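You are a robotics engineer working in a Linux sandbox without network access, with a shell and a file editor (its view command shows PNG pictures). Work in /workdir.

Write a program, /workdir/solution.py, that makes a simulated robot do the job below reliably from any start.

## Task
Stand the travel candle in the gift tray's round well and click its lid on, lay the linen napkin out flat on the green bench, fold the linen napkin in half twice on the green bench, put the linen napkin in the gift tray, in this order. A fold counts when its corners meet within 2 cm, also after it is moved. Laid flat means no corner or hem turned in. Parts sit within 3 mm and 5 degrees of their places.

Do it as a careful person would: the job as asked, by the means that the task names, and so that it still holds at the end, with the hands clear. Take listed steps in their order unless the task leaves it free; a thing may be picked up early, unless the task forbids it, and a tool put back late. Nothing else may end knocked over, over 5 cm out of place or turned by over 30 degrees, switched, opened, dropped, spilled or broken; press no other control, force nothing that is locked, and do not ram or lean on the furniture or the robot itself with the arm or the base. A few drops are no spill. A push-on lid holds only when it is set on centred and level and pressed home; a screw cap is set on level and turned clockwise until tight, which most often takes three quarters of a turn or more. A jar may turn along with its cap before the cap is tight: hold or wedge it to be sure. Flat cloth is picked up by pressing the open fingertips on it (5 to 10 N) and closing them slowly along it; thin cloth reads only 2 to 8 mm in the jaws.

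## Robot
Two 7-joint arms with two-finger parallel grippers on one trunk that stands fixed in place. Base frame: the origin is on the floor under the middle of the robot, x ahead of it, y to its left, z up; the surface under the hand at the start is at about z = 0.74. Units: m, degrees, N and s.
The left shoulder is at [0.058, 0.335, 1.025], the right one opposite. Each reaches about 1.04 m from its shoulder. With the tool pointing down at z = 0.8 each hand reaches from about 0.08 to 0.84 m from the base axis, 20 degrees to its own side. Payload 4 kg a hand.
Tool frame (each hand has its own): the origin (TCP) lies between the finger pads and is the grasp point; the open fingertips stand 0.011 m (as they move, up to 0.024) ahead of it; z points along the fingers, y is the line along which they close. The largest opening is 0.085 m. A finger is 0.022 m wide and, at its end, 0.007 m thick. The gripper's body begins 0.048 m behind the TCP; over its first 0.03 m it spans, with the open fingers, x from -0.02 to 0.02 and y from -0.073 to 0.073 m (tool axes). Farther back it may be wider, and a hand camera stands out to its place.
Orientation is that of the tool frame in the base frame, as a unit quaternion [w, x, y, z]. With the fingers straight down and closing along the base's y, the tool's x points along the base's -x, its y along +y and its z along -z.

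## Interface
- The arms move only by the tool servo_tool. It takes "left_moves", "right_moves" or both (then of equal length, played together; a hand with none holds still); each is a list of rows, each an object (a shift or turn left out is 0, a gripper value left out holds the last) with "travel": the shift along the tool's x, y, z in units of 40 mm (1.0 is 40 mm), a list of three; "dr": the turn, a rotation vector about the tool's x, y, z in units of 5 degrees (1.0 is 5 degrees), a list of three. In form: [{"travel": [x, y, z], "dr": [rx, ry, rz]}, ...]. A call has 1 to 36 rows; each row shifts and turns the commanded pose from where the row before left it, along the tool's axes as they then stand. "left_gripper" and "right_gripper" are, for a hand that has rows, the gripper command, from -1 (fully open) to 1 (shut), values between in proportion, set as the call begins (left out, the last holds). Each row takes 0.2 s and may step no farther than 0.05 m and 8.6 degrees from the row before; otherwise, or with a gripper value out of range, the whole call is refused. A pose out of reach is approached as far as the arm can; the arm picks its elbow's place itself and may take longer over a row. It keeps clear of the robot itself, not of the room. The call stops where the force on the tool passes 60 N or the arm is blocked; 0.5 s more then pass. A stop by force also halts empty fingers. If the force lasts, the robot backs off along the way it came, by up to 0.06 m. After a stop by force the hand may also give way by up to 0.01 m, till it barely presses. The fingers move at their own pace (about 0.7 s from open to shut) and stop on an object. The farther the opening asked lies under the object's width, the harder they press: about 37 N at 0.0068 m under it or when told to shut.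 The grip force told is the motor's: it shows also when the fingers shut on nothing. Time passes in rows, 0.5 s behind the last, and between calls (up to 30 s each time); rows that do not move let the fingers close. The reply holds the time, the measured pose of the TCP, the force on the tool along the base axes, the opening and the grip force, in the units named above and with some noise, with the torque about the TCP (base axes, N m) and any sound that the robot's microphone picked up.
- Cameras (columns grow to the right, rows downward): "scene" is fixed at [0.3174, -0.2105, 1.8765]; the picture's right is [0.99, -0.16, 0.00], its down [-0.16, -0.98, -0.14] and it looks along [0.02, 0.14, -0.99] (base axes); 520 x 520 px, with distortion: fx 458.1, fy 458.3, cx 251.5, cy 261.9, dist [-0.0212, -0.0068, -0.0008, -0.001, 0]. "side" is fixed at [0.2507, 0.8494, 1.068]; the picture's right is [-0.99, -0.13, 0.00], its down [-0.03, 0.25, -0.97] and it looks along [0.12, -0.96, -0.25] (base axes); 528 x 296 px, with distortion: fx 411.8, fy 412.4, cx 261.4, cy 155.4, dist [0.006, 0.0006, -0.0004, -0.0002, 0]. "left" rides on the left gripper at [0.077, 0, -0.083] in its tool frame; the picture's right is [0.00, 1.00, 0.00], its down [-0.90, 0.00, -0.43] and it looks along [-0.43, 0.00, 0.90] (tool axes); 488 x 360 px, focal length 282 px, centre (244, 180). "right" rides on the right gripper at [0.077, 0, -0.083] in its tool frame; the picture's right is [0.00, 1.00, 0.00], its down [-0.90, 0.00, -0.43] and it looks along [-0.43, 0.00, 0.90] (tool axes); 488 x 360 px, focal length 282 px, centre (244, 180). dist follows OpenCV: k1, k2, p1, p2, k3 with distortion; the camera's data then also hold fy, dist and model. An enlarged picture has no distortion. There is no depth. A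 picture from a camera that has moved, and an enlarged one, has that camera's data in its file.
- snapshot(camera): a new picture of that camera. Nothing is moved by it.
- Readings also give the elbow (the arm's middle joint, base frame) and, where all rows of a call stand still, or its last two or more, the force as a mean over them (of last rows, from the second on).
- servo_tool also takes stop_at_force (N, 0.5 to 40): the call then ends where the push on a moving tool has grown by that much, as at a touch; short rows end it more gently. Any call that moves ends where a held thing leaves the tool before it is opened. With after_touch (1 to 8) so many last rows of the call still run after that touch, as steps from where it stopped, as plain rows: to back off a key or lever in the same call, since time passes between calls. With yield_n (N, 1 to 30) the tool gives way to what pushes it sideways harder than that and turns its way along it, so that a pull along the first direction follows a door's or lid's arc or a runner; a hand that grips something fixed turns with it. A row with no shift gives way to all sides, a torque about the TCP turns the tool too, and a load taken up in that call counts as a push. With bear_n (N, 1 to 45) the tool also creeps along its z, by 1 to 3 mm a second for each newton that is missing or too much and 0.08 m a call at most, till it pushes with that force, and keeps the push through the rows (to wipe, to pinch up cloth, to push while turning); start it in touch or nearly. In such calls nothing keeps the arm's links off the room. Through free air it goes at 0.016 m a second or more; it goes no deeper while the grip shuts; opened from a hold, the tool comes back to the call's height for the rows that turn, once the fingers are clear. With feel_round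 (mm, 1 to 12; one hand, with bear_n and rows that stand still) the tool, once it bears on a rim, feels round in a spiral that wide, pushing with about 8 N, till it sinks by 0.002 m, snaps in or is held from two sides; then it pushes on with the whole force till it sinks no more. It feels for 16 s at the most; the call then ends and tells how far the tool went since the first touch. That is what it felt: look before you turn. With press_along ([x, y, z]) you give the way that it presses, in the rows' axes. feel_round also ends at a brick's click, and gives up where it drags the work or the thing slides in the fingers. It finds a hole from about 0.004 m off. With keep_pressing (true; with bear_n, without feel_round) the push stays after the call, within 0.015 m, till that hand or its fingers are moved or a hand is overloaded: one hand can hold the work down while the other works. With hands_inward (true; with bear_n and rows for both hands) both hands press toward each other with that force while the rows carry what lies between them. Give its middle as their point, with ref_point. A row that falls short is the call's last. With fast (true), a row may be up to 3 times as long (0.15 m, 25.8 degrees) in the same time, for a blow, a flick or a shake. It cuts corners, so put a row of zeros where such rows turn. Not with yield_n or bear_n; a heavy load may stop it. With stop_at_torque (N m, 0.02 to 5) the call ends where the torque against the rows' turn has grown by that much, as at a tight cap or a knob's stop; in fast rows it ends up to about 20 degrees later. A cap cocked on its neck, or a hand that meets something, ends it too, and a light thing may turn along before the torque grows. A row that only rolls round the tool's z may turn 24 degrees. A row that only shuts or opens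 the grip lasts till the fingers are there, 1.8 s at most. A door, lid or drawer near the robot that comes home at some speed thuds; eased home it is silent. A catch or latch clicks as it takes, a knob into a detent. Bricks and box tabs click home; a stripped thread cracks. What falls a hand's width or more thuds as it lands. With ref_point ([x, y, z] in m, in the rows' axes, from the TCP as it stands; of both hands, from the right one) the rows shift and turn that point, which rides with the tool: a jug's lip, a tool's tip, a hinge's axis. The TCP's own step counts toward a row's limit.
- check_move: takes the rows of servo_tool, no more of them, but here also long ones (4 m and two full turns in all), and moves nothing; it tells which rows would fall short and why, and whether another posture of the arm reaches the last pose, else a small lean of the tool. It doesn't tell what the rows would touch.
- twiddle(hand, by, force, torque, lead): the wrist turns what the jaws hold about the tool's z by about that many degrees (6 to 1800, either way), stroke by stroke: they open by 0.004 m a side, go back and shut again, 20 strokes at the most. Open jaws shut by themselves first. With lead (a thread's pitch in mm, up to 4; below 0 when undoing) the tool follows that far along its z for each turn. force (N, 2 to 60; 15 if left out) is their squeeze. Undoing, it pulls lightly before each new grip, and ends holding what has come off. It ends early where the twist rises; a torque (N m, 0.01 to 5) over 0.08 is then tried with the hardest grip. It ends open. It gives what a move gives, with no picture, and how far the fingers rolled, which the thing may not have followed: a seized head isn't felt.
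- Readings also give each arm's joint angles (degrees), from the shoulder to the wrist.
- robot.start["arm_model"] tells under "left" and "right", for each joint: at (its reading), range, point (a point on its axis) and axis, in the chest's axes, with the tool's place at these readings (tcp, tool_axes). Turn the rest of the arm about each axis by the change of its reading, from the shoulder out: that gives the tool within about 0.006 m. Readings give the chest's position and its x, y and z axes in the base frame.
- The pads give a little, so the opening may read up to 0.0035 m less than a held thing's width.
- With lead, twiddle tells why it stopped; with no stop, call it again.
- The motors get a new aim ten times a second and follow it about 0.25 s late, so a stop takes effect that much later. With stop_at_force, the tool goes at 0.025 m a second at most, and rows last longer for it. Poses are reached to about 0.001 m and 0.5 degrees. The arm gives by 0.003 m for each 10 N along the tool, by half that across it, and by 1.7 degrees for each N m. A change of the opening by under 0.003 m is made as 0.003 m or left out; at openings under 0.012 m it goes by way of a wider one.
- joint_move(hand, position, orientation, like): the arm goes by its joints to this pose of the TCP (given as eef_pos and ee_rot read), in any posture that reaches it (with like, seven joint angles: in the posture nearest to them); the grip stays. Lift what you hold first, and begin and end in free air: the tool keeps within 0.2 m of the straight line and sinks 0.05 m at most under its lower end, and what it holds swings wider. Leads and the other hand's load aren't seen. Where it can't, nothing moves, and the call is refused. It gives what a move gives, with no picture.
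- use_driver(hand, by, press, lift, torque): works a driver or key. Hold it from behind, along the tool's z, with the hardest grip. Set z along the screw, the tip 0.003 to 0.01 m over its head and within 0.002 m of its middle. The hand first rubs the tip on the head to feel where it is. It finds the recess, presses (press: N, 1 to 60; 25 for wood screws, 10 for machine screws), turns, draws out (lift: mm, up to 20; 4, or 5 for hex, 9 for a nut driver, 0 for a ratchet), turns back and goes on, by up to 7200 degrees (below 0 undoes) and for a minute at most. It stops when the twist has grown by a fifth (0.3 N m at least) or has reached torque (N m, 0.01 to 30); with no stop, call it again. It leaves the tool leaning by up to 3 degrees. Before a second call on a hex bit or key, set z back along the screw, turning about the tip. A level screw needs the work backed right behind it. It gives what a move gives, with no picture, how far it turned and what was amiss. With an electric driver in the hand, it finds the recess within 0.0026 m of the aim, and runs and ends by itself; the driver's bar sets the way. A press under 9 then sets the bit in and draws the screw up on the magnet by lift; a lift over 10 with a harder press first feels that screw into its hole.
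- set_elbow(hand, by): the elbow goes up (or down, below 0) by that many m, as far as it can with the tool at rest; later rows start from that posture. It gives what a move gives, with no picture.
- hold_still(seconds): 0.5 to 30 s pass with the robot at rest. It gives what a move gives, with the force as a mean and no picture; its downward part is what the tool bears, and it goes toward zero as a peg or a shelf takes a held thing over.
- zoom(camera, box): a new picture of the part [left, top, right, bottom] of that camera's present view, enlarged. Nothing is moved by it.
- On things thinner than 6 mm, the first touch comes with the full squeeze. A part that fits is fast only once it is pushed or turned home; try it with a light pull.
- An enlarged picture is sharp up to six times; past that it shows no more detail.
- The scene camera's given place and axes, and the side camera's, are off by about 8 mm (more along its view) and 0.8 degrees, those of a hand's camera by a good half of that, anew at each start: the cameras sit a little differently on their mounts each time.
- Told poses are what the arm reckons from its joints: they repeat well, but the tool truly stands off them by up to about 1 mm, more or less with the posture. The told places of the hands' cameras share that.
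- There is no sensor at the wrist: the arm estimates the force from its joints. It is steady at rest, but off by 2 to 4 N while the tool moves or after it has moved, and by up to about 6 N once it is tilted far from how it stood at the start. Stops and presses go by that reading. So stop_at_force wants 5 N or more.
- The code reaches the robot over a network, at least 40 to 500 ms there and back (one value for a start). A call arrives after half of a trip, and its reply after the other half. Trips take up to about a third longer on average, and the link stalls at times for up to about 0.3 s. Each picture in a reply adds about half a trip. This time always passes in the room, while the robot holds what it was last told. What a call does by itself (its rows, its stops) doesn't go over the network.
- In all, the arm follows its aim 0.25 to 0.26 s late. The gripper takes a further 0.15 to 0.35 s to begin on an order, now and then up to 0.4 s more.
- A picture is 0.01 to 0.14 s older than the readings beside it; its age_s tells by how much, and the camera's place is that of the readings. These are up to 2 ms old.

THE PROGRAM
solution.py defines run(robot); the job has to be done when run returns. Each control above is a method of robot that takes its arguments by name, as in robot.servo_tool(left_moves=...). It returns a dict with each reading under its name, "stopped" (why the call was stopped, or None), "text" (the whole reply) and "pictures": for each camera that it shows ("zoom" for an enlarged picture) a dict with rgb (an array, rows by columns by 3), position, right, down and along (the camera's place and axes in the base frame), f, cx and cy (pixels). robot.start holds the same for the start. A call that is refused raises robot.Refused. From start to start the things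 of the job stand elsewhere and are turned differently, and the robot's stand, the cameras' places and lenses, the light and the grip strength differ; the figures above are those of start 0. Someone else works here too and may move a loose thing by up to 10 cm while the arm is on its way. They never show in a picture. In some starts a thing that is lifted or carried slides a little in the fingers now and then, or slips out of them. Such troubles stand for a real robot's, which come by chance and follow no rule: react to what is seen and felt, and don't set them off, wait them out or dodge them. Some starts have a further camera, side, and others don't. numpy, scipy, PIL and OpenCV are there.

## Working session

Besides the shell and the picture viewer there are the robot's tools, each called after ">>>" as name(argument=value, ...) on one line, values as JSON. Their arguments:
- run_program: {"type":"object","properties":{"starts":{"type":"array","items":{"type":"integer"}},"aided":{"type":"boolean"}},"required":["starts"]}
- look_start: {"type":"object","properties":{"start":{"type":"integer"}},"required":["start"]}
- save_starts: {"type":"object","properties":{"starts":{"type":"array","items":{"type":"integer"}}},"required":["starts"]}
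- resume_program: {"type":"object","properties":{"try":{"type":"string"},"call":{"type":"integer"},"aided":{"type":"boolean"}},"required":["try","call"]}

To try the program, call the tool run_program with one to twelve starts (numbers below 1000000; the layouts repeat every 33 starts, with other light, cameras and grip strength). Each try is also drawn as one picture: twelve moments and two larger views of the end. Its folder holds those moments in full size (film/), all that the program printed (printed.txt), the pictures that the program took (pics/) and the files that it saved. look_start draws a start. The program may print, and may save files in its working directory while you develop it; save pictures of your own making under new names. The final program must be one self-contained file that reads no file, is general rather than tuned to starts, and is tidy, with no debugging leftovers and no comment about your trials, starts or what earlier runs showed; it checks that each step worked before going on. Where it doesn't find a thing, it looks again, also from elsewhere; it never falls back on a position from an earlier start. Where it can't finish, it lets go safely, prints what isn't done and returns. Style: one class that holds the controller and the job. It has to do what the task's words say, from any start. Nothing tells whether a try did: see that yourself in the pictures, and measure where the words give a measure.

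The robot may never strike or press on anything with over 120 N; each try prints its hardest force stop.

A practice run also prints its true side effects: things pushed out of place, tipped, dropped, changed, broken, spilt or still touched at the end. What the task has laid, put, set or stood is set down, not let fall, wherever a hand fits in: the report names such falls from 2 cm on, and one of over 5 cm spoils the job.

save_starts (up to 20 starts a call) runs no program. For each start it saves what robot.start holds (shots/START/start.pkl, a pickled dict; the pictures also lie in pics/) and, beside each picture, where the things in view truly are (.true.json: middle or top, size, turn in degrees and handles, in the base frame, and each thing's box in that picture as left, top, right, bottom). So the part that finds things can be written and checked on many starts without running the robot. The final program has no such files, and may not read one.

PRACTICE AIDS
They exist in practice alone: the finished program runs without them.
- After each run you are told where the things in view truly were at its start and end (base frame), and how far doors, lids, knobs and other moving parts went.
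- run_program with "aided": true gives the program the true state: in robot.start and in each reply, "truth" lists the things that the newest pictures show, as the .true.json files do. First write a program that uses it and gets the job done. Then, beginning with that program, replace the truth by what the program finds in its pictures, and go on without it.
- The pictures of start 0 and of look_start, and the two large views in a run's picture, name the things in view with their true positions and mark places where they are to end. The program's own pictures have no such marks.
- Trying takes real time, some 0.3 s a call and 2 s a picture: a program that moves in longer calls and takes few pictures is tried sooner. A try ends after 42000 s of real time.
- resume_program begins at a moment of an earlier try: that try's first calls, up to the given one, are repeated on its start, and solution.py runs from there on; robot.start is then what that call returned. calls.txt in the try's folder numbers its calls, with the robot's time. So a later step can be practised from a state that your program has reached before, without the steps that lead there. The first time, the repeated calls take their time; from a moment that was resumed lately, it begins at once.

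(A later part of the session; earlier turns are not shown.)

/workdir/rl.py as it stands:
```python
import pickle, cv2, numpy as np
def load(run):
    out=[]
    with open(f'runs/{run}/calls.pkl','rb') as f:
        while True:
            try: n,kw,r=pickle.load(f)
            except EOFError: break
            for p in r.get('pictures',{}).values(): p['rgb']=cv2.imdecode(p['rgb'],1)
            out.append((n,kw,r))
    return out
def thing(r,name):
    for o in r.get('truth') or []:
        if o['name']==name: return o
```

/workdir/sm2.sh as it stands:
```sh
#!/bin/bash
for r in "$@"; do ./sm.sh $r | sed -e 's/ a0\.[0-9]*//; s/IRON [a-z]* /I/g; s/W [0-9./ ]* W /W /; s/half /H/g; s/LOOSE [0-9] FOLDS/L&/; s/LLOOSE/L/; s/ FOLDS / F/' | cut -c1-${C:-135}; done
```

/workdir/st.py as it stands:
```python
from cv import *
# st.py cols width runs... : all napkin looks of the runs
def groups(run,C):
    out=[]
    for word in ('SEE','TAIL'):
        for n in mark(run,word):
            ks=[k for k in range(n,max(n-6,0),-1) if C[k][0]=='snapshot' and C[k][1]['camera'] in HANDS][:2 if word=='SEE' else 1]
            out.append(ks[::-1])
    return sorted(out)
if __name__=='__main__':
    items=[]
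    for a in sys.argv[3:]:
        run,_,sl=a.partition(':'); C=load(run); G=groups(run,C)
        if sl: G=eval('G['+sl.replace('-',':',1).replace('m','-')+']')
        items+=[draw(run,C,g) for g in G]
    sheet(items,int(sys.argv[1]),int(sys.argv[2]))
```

```bash
cd /workdir && cat sm.sh; ls runs | grep 019; C=150 ./sm2.sh 019_start26 019_start29 | head -90
```

```text
#!/bin/bash
# sm.sh runs... : stage summary
for r in "$@"; do echo "== $r"; sed -n '/VARIANT/,$p' /workdir/runs/$r/log.txt | awk '/^#/{n=$1} /^    (VARIANT|IRON|FLIP|LOOSE|TRY|EMPTY|STATE|half|CHOICE|LOST|FLAT|FOLD|DONE|MISS|TRAY|FIX|DRAW|PROBE|MOVED|W |Runtime)/{sub(/^ +/,""); printf "%s%s ", ($1=="STATE"||$1=="TRAY")?"\n " n " ":"", substr($0,1,130)}' | sed -e 's/\(0\.[0-9][0-9][0-9][0-9]\)[0-9]*/\1/g; s/STATE //g; s/array//g; s/CHOICE [^ ]* [^ ]*/C/g; s/ 0\./ ./g; s/  */ /g; s/ tray [^;]*//; s/np.True_/T/; s/np.False_/F/; s/, /,/g; s/ \[\]//; s/FOLDS 0//'; echo; done
019_start1
019_start14
019_start15
019_start19
019_start2
019_start20
019_start22
019_start25
019_start26
019_start29
019_start31
019_start7
== 019_start26
VARIANT .308
 #111 [175,224] h57 .23 top78 [108,116]  C (np.int64(0),F) W 4.7/6 3.7/4 H.0919 
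 #131 [287,317] h74 .62 top41 C (np.int64(-1),F) W 2.8/21 2.5/5 H.125 
 #154 [324,329] h38 .86 top32 C (np.int64(1),T) W 2.5/7 2.5/4 H.1533 
 #177 [330,337] h27 .88 top21 C (np.int64(-1),T) W 2.8/4 2.5/6 LOST 
 #201 [166,435] h114 .42 top29 [85] C (np.int64(0),F) W 4.0/3 1.9/4 LOST 
 #225 [220,342] h110 .39 top32 [71] C (np.int64(0),T) W 2.8/21 2.5/3 H.1053 
 #244 [266,297] h81 .54 top40 [139] C (np.int64(-1),F) W 2.5/4 1.9/21 H.1494 
 #267 [338,340] h45 .95 top23 DRAW 1 
 #279 [338,338] h40 .95 top17 I.0112 I.0166 I.0398 
 #298 [336,337] h21 .95 top15 C (np.int64(1),F) W 3.7/7 1.9/6 H.1549 
 #321 [307,340] h16 .88 top22 DRAW -1 
 #333 [337,340] h25 .94 top17 C (np.int64(-1),F) W 2.5/3 1.9/21 LOST 
 #357 [153,393] h82 .37 top35 [133] C (np.int64(0),T) W 8.7/21 7.1/12 H.0953 
 #377 [284,289] h94 .51 top44 C (np.int64(-1),F) W 2.5/2 2.5/8 LOST 
 #399 [216,364] h140 .46 top31 [4,122,120] C (np.int64(-1),T) W 3.1/21 2.5/3 LOST 
 #423 [194,320] h67 .43 top33 [136,125,126] C (np.int64(0),F) W 2.5/7 1.9/21 H.1503 
 #443 [239,329] h46 .56 top34 C (np.int64(-1),T) W 3.1/3 3.7/20 H.1355 
 #465 [302,304] h33 .73 top28 C (np.int64(1),F) W 4.0/6 2.5/21 H.138 
 #488 [331,333] h38 .88 top23 C (np.int64(-1),T) W 2.8/4 3.1/6 LOST 
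 #512 [188,384] h120 .41 top33 [113,64] C (np.int64(0),F) W 3.7/6 1.9/21 H.1348 
 #532 [298,304] h82 .66 top31 C (np.int64(-1),F) W 4.7/5 2.5/21 H.1526 
 #554 [295,337] h15 .84 top18 DRAW 1 
 #566 [304,334] h11 .87 top18 I.0352 I.0394 I.0368 I.0389 I.036 I.0412 I.0367 I.042 
 #606 [315,333] h18 .87 top29 
== 019_start29
VARIANT .306
 #100 [143,255] h58 .24 top68 [120,122,16]  C (np.int64(0),F) W 2.3/6 4.1/6 H.1479 
 #119 [277,281] h120 .49 top38 [38] C (np.int64(-1),F) W 3.2/21 2.3/6 H.123 
 #142 [270,307] h58 .6 top33 C (np.int64(1),T) W 3.2/21 2.9/5 H.0912 
 #164 [227,331] h30 .61 top39 C (np.int64(1),F) W 3.2/7 4.3/5 H.1465 
 #187 [324,339] h38 .92 top15 DRAW -1 
 #199 [335,337] h33 .95 top17 I.0335 I.0241 I.0141 I.0126 I.0133 
 #226 [333,340] h34 .94 top15 C (np.int64(-1),F) W 2.3/3 4.9/20 H.1531 
 #249 [335,336] h60 .87 top21 C (np.int64(1),F) W 2.3/5 2.0/21 H.1637 
 #272 [333,342] h39 .91 top18 C (np.int64(1),F) W 2.0/21 2.3/4 H.1562 
 #295 [339,341] h39 .94 top17 C (np.int64(1),F) W 2.3/7 2.9/3 H.1611 
 #318 [328,343] h42 .9 top18 C (np.int64(1),F) W 3.5/7 4.3/6 H.1559 
 #341 [329,341] h42 .91 top16 C (np.int64(-1),F) W 2.9/8 1.7/21 H.0956 
 #364 [319,327] h63 .75 top24 C (np.int64(1),T) W 4.9/4 3.5/8 H.1392 
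 #386 [325,334] h56 .84 top21 C (np.int64(1),F) W 2.3/3 5.2/21 H.1445 
 #410 [332,335] h42 .92 top18 C (np.int64(1),F) W 3.2/21 2.3/5 H.1387 
 #433 [334,339] h48 .92 top18 C (np.int64(-1),T) W 2.3/3 2.3/7 H.1586 
 #456 [333,339] h45 .86 top22 C (np.int64(1),T) W 8.1/12 4.1/7 H.1471 
 #479 [337,340] h43 .93 top18 C (np.int64(1),F) W 3.5/21 3.2/3 H.1481 
 #502 [339,340] h57 .92 top27 C (np.int64(-1),T) W 2.3/7 2.3/4 H.1583 
 #525 [336,340] h57 .9 top20 C (np.int64(1),T) W 2.9/21 2.3/7 H.1513 
 #548 [338,339] h73 .92 top20 C (np.int64(-1),T) W 2.3/4 2.3/7 H.1606 
 #571 [335,339] h59 .88 top23 
```

```bash
cd /workdir && cat > an16.py <<'E'
# grip force and width through each lay
import sys,re
from rl import *
for run in sys.argv[1:]:
    cur=None
    for l in open(f'runs/{run}/log.txt'):
        if l.startswith('    W ') and cur is None: cur=[]
        if cur is not None:
            m=re.findall(r'\| ([lr]) \[.*?\] F\[.*?\] w([\d.e-]+) g([\d.e-]+)',l)
            if m: cur.append((l.split()[0],{h:(float(w)*1e3,float(g)) for h,w,g in m},'stop_at' in l))
            if 'LOST' in l: cur.append('LOST')
            if 'SEE' in l:
                for h in 'lr':
                    print(cur[0][0],h,' '.join(c if c=='LOST' else ('*' if c[2] else '')+'%.1f/%.0f'%c[1][h] for c in cur if c=='LOST' or h in c[1] and c[1][h][0]<20))
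                cur=None
E
python an16.py 019_start26 | head -40 | cut -c1-170
```

```text
#119 l 4.7/6 1.9/20 *1.9/21 1.9/21 1.9/21 1.9/20
#119 r 3.7/4 2.8/4 *2.8/4 2.8/3 2.8/3 2.8/3
#139 l 2.8/21 2.8/21 *2.8/21 2.8/21 2.8/21 2.8/21 2.8/20
#139 r 2.5/5 2.5/5 *2.5/4 2.5/5 2.5/5 2.5/4 2.5/5
#162 l 2.5/7 2.5/7 *2.5/7 2.5/8 2.5/7 2.5/8 2.5/7
#162 r 2.5/4 2.5/3 *2.5/4 2.5/4 2.5/4 2.5/3 2.5/3
#185 l 2.8/4 2.5/2 *0.0/5 LOST
#185 r 2.5/6 2.5/6 *2.5/6 LOST 2.5/6 2.5/6 2.5/6 2.5/6
#209 l 4.0/3 0.9/21 *0.0/17 LOST
#209 r 1.9/4 1.9/3 *1.9/3 LOST 1.9/3 1.9/3 1.9/4 1.9/3
#232 l 2.8/21 2.8/21 *2.8/21 2.8/21 2.8/21 2.8/21
#232 r 2.5/3 1.9/2 *1.9/2 1.9/2 1.9/2 1.9/2
#252 l 2.5/4 2.5/3 *2.5/4 2.5/3 2.5/4 2.5/3 2.5/4
#252 r 1.9/21 1.5/20 *1.5/21 1.5/21 1.5/21 1.5/20 1.5/21
#306 l 3.7/7 2.5/4 *2.5/4 2.5/4 2.5/4 2.5/4 2.5/4
#306 r 1.9/6 1.9/6 *2.5/6 2.5/6 1.9/6 2.5/6 2.5/7
#341 l 2.5/3 2.5/3 *0.0/17 LOST
#341 r 1.9/21 1.9/21 *1.9/21 LOST 1.9/21 1.9/21 1.9/21 1.9/21
#365 l 8.7/21 2.5/9 *2.5/9 2.5/9 2.5/9 2.5/10
#365 r 7.1/12 3.1/4 *2.8/4 2.8/4 2.8/4 2.8/3
#384 l 2.5/2 0.0/17 LOST
#384 r 2.5/8 2.5/7 LOST 2.5/8 2.5/8 2.5/8 2.5/8
#407 l 3.1/21 2.8/21 *2.8/20 LOST 2.8/21 2.8/21 2.8/21 2.8/20
#407 r 2.5/3 2.5/3 *0.0/8 LOST
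#431 l 2.5/7 2.5/7 *2.5/6 2.5/6 2.5/7 2.5/8
#431 r 1.9/21 1.9/21 *1.9/21 1.9/21 1.9/21 1.9/20
#450 l 3.1/3 1.9/21 *1.9/20 1.9/21 1.9/21 1.9/21 1.9/21
#450 r 3.7/20 3.7/21 *3.7/21 3.7/21 3.7/21 3.7/21 3.7/21
#473 l 4.0/6 3.7/6 *3.7/5 3.7/6 3.7/5 3.7/5 3.7/5
#473 r 2.5/21 2.5/20 *2.5/20 2.5/21 2.5/20 2.5/21 2.5/21
#496 l 2.8/4 2.5/3 *0.0/17 LOST
#496 r 3.1/6 2.5/4 *2.5/4 LOST 2.5/4 2.5/4 2.5/4 2.5/4
#520 l 3.7/6 2.5/4 *2.8/5 2.8/5 2.8/4 2.8/5
#520 r 1.9/21 1.9/21 *1.9/21 1.9/21 1.9/21 1.9/20
#539 l 4.7/5 3.7/2 *2.8/21 2.8/21 2.8/21 2.8/21 2.8/21
#539 r 2.5/21 2.5/21 *2.5/21 2.5/21 2.5/21 2.5/21 2.5/21
```

```bash
cd /workdir && python st.py 4 380 019_start29:180-460 >/dev/null 2>&1; ls -la v/m.png
```

```text
-rw-r--r-- 1 agent agent 4045398 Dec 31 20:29 v/m.png
```

View /workdir/v/m.png

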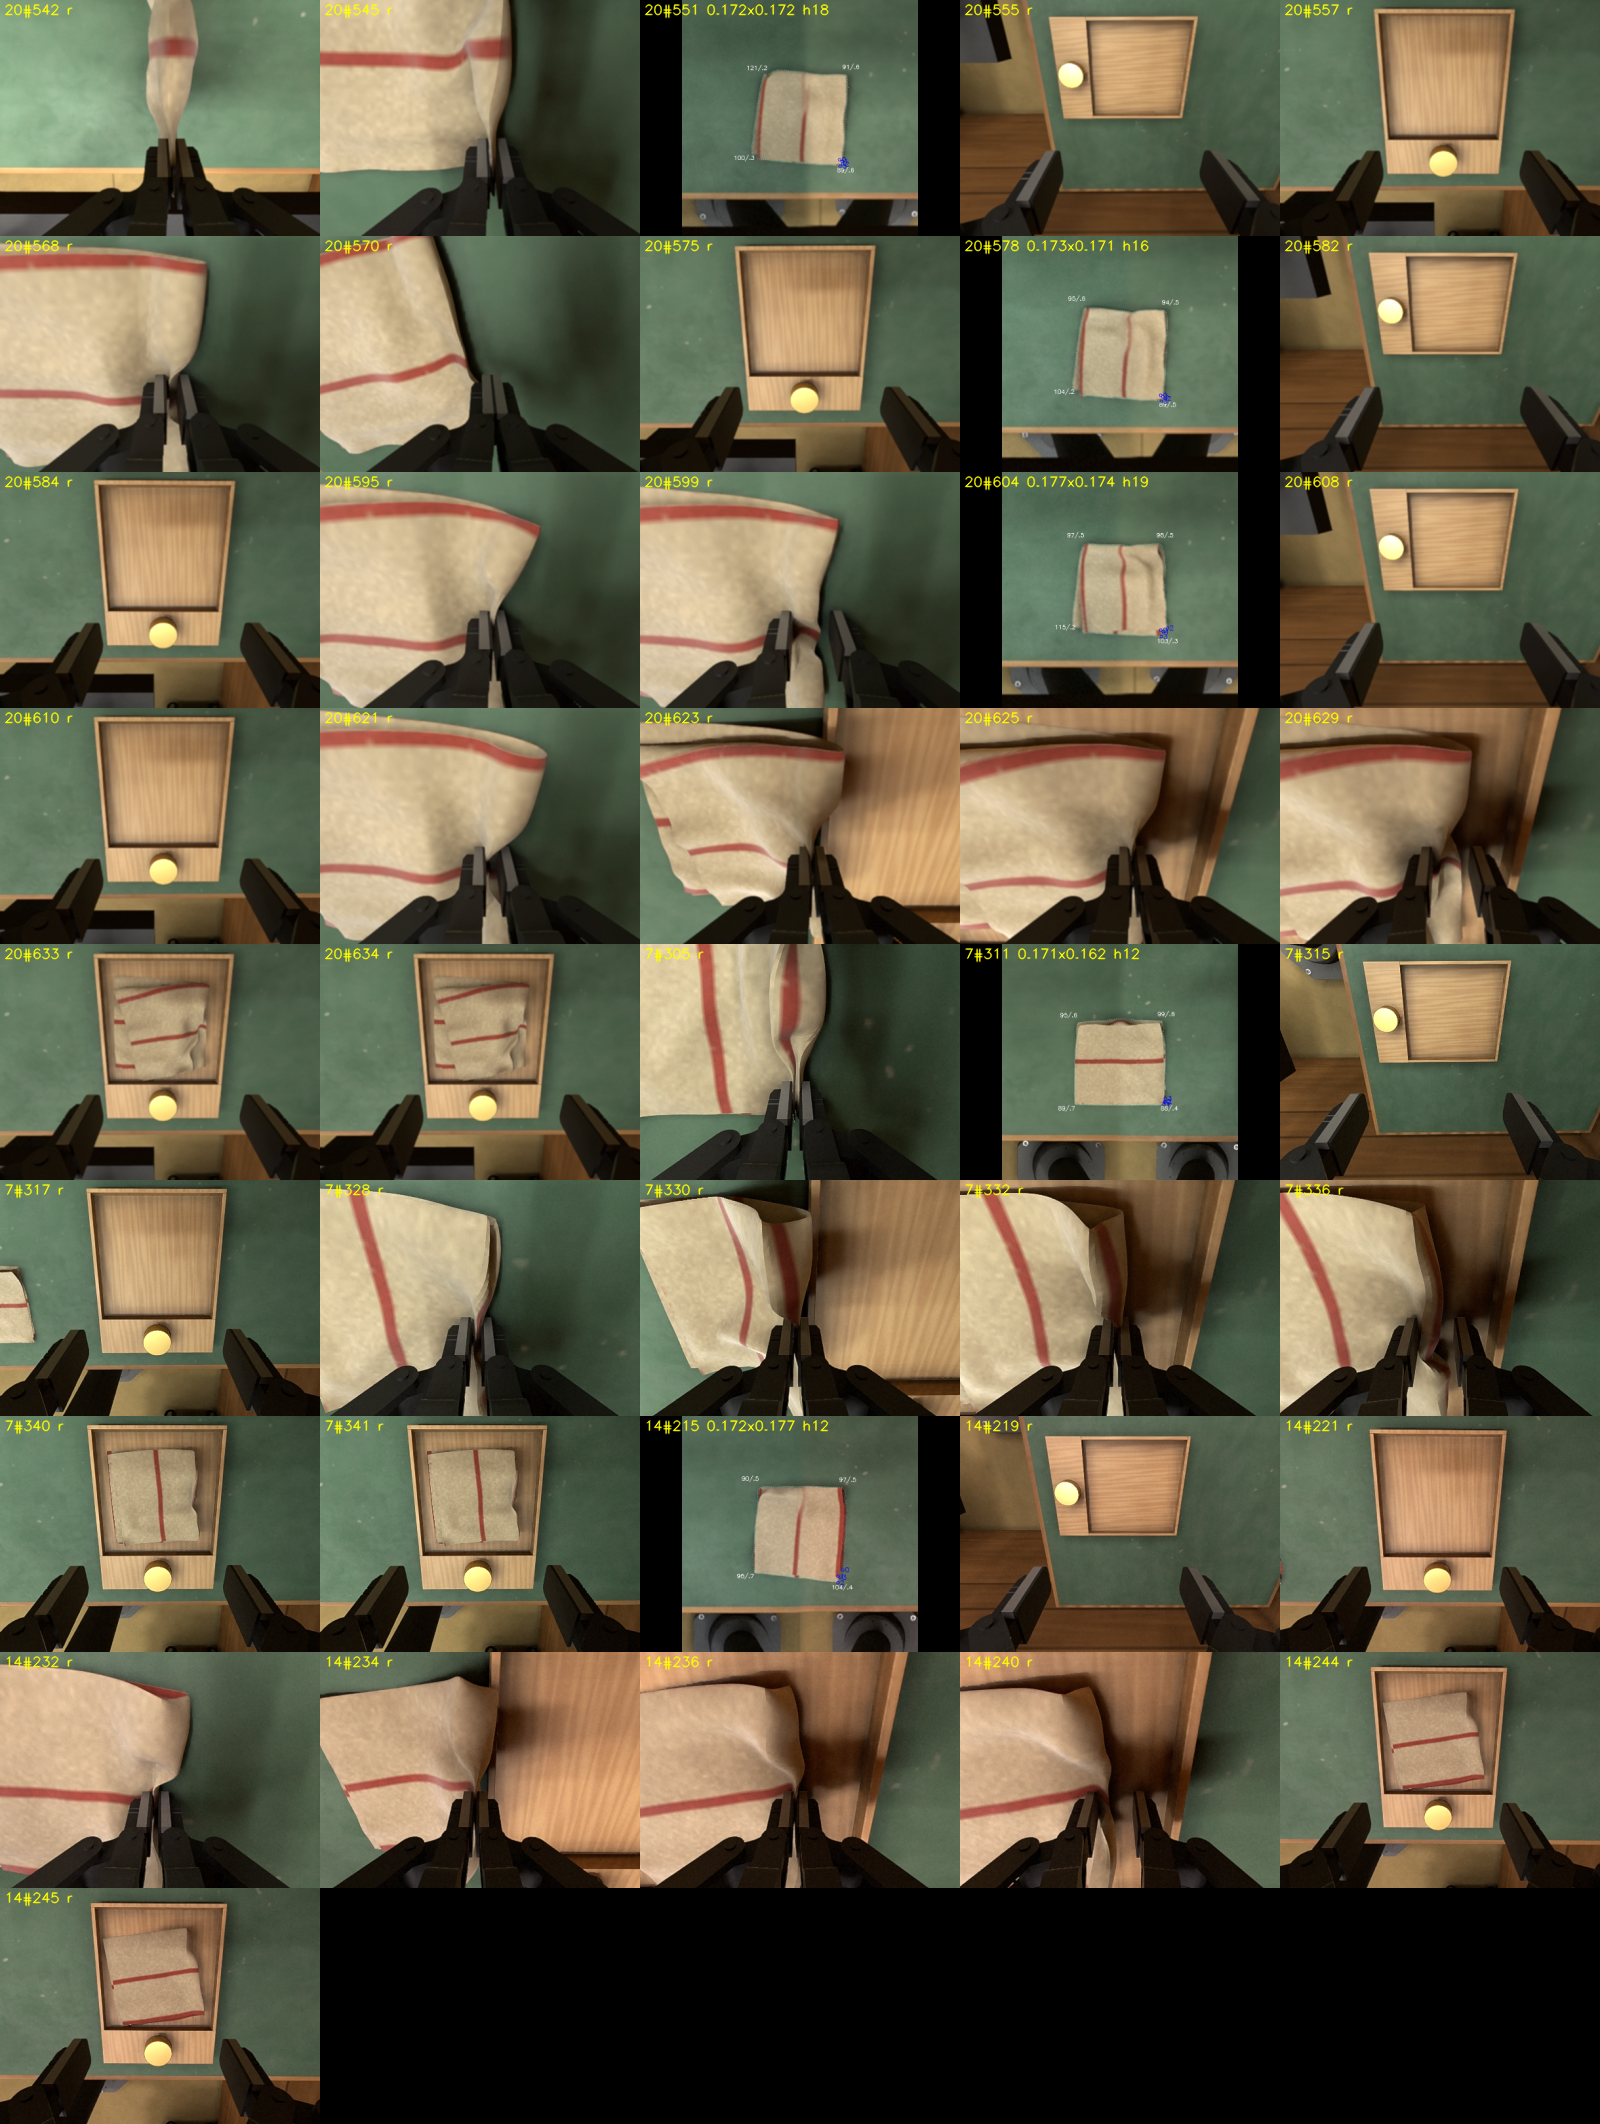

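```bash
cd /workdir; python st.py 4 380 019_start29:4-15 2>&1 | tail -3; sed -n 1,40p st.py | cut -c1-200; ls -la v/m.png
```

```text
from cv import *
# st.py cols width runs... : all napkin looks of the runs
def groups(run,C):
    out=[]
    for word in ('SEE','TAIL'):
        for n in mark(run,word):
            ks=[k for k in range(n,max(n-6,0),-1) if C[k][0]=='snapshot' and C[k][1]['camera'] in HANDS][:2 if word=='SEE' else 1]
            out.append(ks[::-1])
    return sorted(out)
if __name__=='__main__':
    items=[]
    for a in sys.argv[3:]:
        run,_,sl=a.partition(':'); C=load(run); G=groups(run,C)
        if sl: G=eval('G['+sl.replace('-',':',1).replace('m','-')+']')
        items+=[draw(run,C,g) for g in G]
    sheet(items,int(sys.argv[1]),int(sys.argv[2]))
-rw-r--r-- 1 agent agent 2169850 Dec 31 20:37 v/m.png
```

View /workdir/v/m.png

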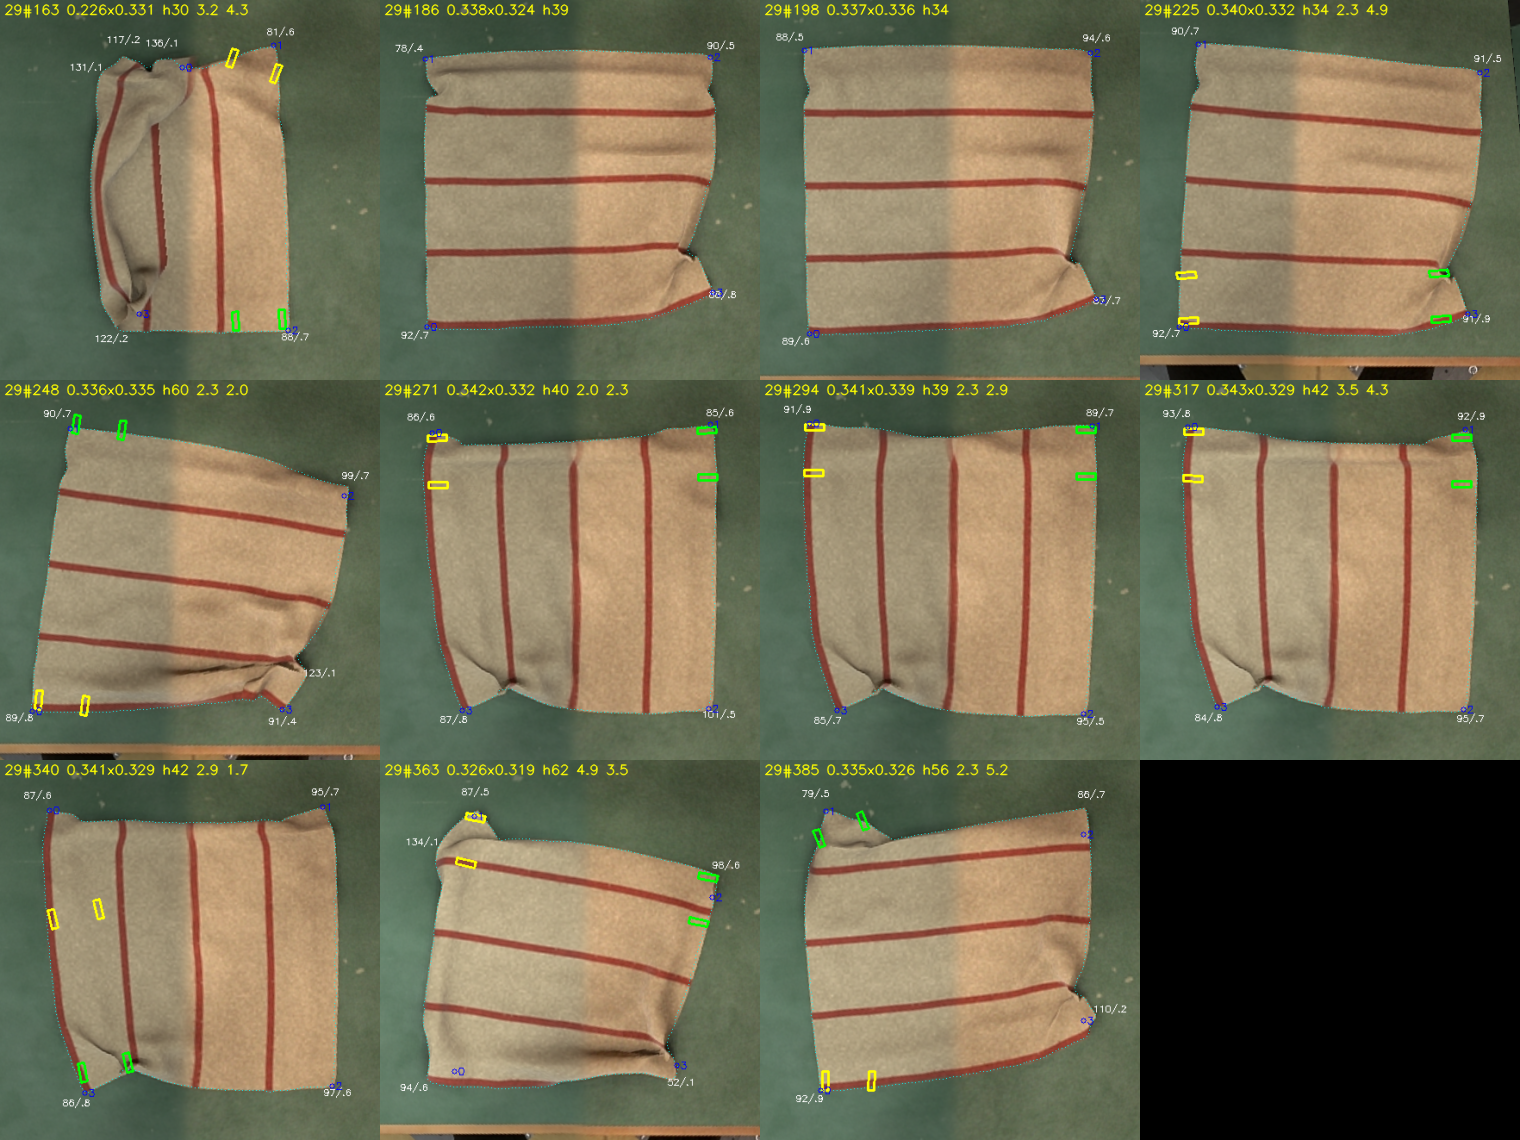

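```bash
cd /workdir && C=100 ./sm2.sh 019_start1 019_start2 019_start31 019_start25 019_start7 | sed -e 's/(np.int64(\([-0-9]*\)),/(\1,/; s/W [0-9./ ]*H/H/' | head -120
```

```text
== 019_start1
VARIANT .458
 #112 [169,219] h61 .24 top60 [114,109,20]  C (0,F) H.1523 
 #131 [285,325] h74 .64 top29 C (-1,T) H.1385 
 #153 [318,337] h26 .89 top20 DRAW 1 
 #165 [338,341] h29 .99 top7 I.0293 
 #176 [339,340] h29 .99 top7 C (1,F) H.1605 
 #199 [315,341] h12 .9 top23 DRAW -1 
 #211 [339,340] h15 .98 top18 I.015 I.0152 I.0106 I.0092 
 #235 [337,340] h22 .96 top16 C (1,F) H.1507 
 #257 [331,333] h16 .92 top17 DRAW -1 
 #269 [337,339] h23 .94 top17 C (-1,F) H.148 
 #293 [335,339] h22 .94 top19 C (1,T) H.1379 
 #316 [329,336] h23 .92 top18 DRAW -1 
 #328 [337,339] h23 .97 top17 I.017 I.0089 I.0232 I.0114 
 #352 [338,339] h15 .99 top16 C (1,F) H.1702 
 #375 [338,341] h18 .98 top16 DRAW -1 
 #387 [340,342] h16 .99 top13 I.0155 
 #398 [340,341] h14 .99 top13 C (1,F) H.1502 
 #421 [333,339] h17 .96 top17 DRAW -1 
 #433 [338,340] h17 .99 top9 I.0167 
 #444 [338,339] h16 .99 top9 C (1,T) H.1331 
 #467 [325,339] h35 .9 top28 C (-1,T) H.1576 
 #490 [339,340] h16 .98 top17 DRAW 1 
 #502 [340,341] h9 1.0 top8 FLAT W 2.4/8 2.0/25 
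 #520 [174,342] h8 .52 top9 [9,6] L 1 F1 W 3.6/5 3.2/25 
 #542 [171,185] h17 .27 top24 [22,20,19,4,5,4]  W 2.4/7 
 #561 [170,318] h82 .41 top39 [21,41] C (0,F) H.1425 
 #581 [227,347] h98 .49 top41 [60] C (1,F) H.1439 
 #607 [332,333] h31 .91 top18 C (-1,T) H.1282 
 #630 [306,333] h32 .86 top21 
== 019_start2
VARIANT .208
 #150 [155,249] h58 .26 top63 [120,43]  C (0,F) H.1582 
 #170 [262,337] h60 .66 top22 C (-1,T) H.1436 
 #192 [304,338] h24 .85 top22 C (1,F) H.1413 
 #215 [303,340] h10 .91 top11 DRAW -1 
 #227 [303,340] h6 .91 top8 I.0372 I.0384 I.0384 I.0383 I.0365 I.0378 I.0379 I.0374 
 #267 [302,343] h19 .88 top18 C (1,T) H.1421 
 #290 [308,339] h26 .88 top21 C (-1,T) H.1386 
 #313 [306,316] h18 .8 top26 C (1,F) H.1484 LOST 
 #338 [188,396] h129 .42 top32 [72,127,98] C (0,F) W 2.7/12 .0/22 EMPTY 
 #354 [190,397] h134 .41 top29 [74,139,100] C (0,T) W 2.7/12 5.5/3 LOST 
 #377 [133,233] h54 .21 top49 [125,63,71,58] C (0,F) H.1613 
 #401 [262,316] h169 .44 top31 [109] C (0,F) H.1224 
 #421 [235,294] h63 .49 top32 [134] C (-1,T) H.0861 
 #443 [273,300] h64 .59 top34 C (1,F) H.1333 
 #465 [326,338] h55 .88 top24 C (-1,T) H.1588 
 #488 [327,336] h24 .89 top28 C (1,T) H.1514 
 #511 [335,338] h16 .96 top12 DRAW -1 
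 #523 [339,339] h10 .99 top9 I.009 I.0096 
 #538 [338,339] h8 1.0 top9 FLAT W 2.5/9 5.3/4 
 #556 [174,338] h7 .51 top10 [2,3] L 1 F1 W 4.0/30 2.7/29 
 #578 [168,185] h21 .26 top29 [8,24,38,16,35,36]  
== 019_start31
VARIANT .206
 #101 [174,219] h44 .26 top63 [117,39]  C (0,F) H.1695 
 #125 [248,328] h132 .45 top37 [96] C (0,F) H.1499 
 #149 [231,266] h139 .33 top45 [84,150] C (0,F) H.1363 
 #173 [165,306] h90 .29 top44 [67] C (0,F) H.1457 
 #192 [214,323] h86 .38 top45 C (0,T) H.0937 
 #212 [152,283] h51 .26 top52 [91,37] C (0,F) H.1515 
 #232 [308,327] h153 .62 top34 C (-1,F) H.132 
 #255 [308,339] h44 .85 top22 C (1,T) H.1491 
 #278 [326,337] h36 .9 top22 C (-1,T) H.1487 
 #301 [325,338] h38 .95 top15 DRAW 1 
 #313 [335,336] h22 .97 top12 I.0218 I.0116 I.0194 
 #333 [335,335] h19 .98 top11 C (1,F) H.1507 
 #356 [337,337] h15 1.0 top14 DRAW -1 
 #368 [338,339] h9 1.0 top13 FLAT W 2.0/36 2.4/11 
 #386 [173,340] h7 .51 top16 [9,7] L 1 F1 W 3.2/12 2.8/36 
 #409 [175,185] h22 .28 top18 [42,33,31,22,18,5]  W 2.8/10 
 #428 [170,307] h38 .4 top52 [43,34] C (0,F) H.1417 
 #448 [156,316] h54 .35 top76 [126,149,57] C (0,T) H.1485 
 #468 [211,348] h37 .6 top33 C (-1,T) H.1463 
 #490 [300,338] h28 .83 top25 C (1,T) H.1576 
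 #513 [302,338] h31 .83 top28 C (-1,T) H.1458 
 #536 [314,338] h18 .91 top16 DRAW 1 
 #548 [318,337] h19 .9 top16 I.0156 I.0188 I.0121 I.0115 I.0123 I.014 
 #580 [305,338] h15 .91 top19 C (1,F) W 2.0/36 4.0/4 LOST 
 #603 [187,422] h122 .45 top36 [47] C (0,T) W 3.6/10 5.6/5 LOST 
 #626 [132,237] h62 .23 top40 [80,34] 
== 019_start25
VARIANT .258
 #95 [140,257] h77 .22 top65 [93,109,20]  C (0,F) H.1076 
 #115 [295,324] h49 .71 top39 C (-1,T) H.1454 
 #138 [331,332] h66 .84 top40 C (-1,F) H.1536 
 #161 [320,344] h43 .86 top24 C (1,F) H.1463 
 #183 [331,337] h31 .94 top17 DRAW -1 
 #195 [338,340] h23 .99 top14 I.0232 I.0088 
 #210 [336,338] h17 .99 top12 C (-1,F) H.1573 
 #233 [328,340] h26 .94 top13 DRAW 1 
 #245 [337,340] h20 .97 top11 I.02 
 #256 [334,340] h19 .99 top10 C (-1,T) H.1596 
 #279 [331,341] h31 .93 top29 C (1,F) H.1628 
 #302 [338,340] h10 1.0 top11 DRAW -1 
 #314 [339,339] h6 1.0 top8 FLAT W 2.0/28 2.3/8 
 #332 [171,341] h7 .52 top10 [2,11] L 1 F1 W 4.0/8 13.7/25 LOST 
 #365 [156,177] h27 .21 top47 [85,54,85,56,33,43] L 0 F2 W scoop .0088 
 #393 TRAY [169,171] h22 .24 top38 [145,123,123,46,39,43] False [0.1037,.1064] W 3.6/4 
 #413 [159,341] h77 .38 top41 [125,55]  C (0,F) H.1141 
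 #437 [123,327] h35 .29 top34 [20,95] C (0,F) H.2389 
 #461 [166,325] h52 .42 top30 [50,16] C (0,T) W 3.2/4 1.6/6 LOST 
 #485 [185,283] h80 .36 top36 [143,127,64] C (0,F) H.2026 
 #505 [177,363] h85 .35 top41 [46,134] C (0,F) H.0986 
 #524 [208,265] h97 .29 top34 [107,30,93] C (0,T) H.1732 
 #544 [121,371] h67 .24 top38 [67] C (0,F) H.119 
 #564 [251,306] h64 .58 top31 C (-1,T) H.1084 
 #587 [308,310] h32 .77 top36 
== 019_start7
VARIANT .408
 #115 [156,244] h56 .25 top64 [100,139,40]  C (0,F) H.1181 
 #135 [248,310] h18 .62 top31 C (1,F) H.1282 
 #158 [327,333] h44 .89 top24 C (-1,T) H.1591 
 #181 [327,339] h40 .9 top25 C (1,T) H.1415 
 #204 [324,339] h27 .94 top16 DRAW -1 
 #216 [335,339] h30 .97 top16 I.0169 I.0301 I.0191 
 #236 [334,335] h23 .96 top16 C (1,F) H.1569 
 #259 [326,338] h27 .9 top24 DRAW -1 
 #271 [338,339] h7 1.0 top10 FLAT W 2.3/6 2.3/7 
```

```bash
cd /workdir && python st.py 6 300 019_start2:3-9 019_start31:19-25 019_start1:7-19 2>&1 | tail -3
```

```text
(no output)
```

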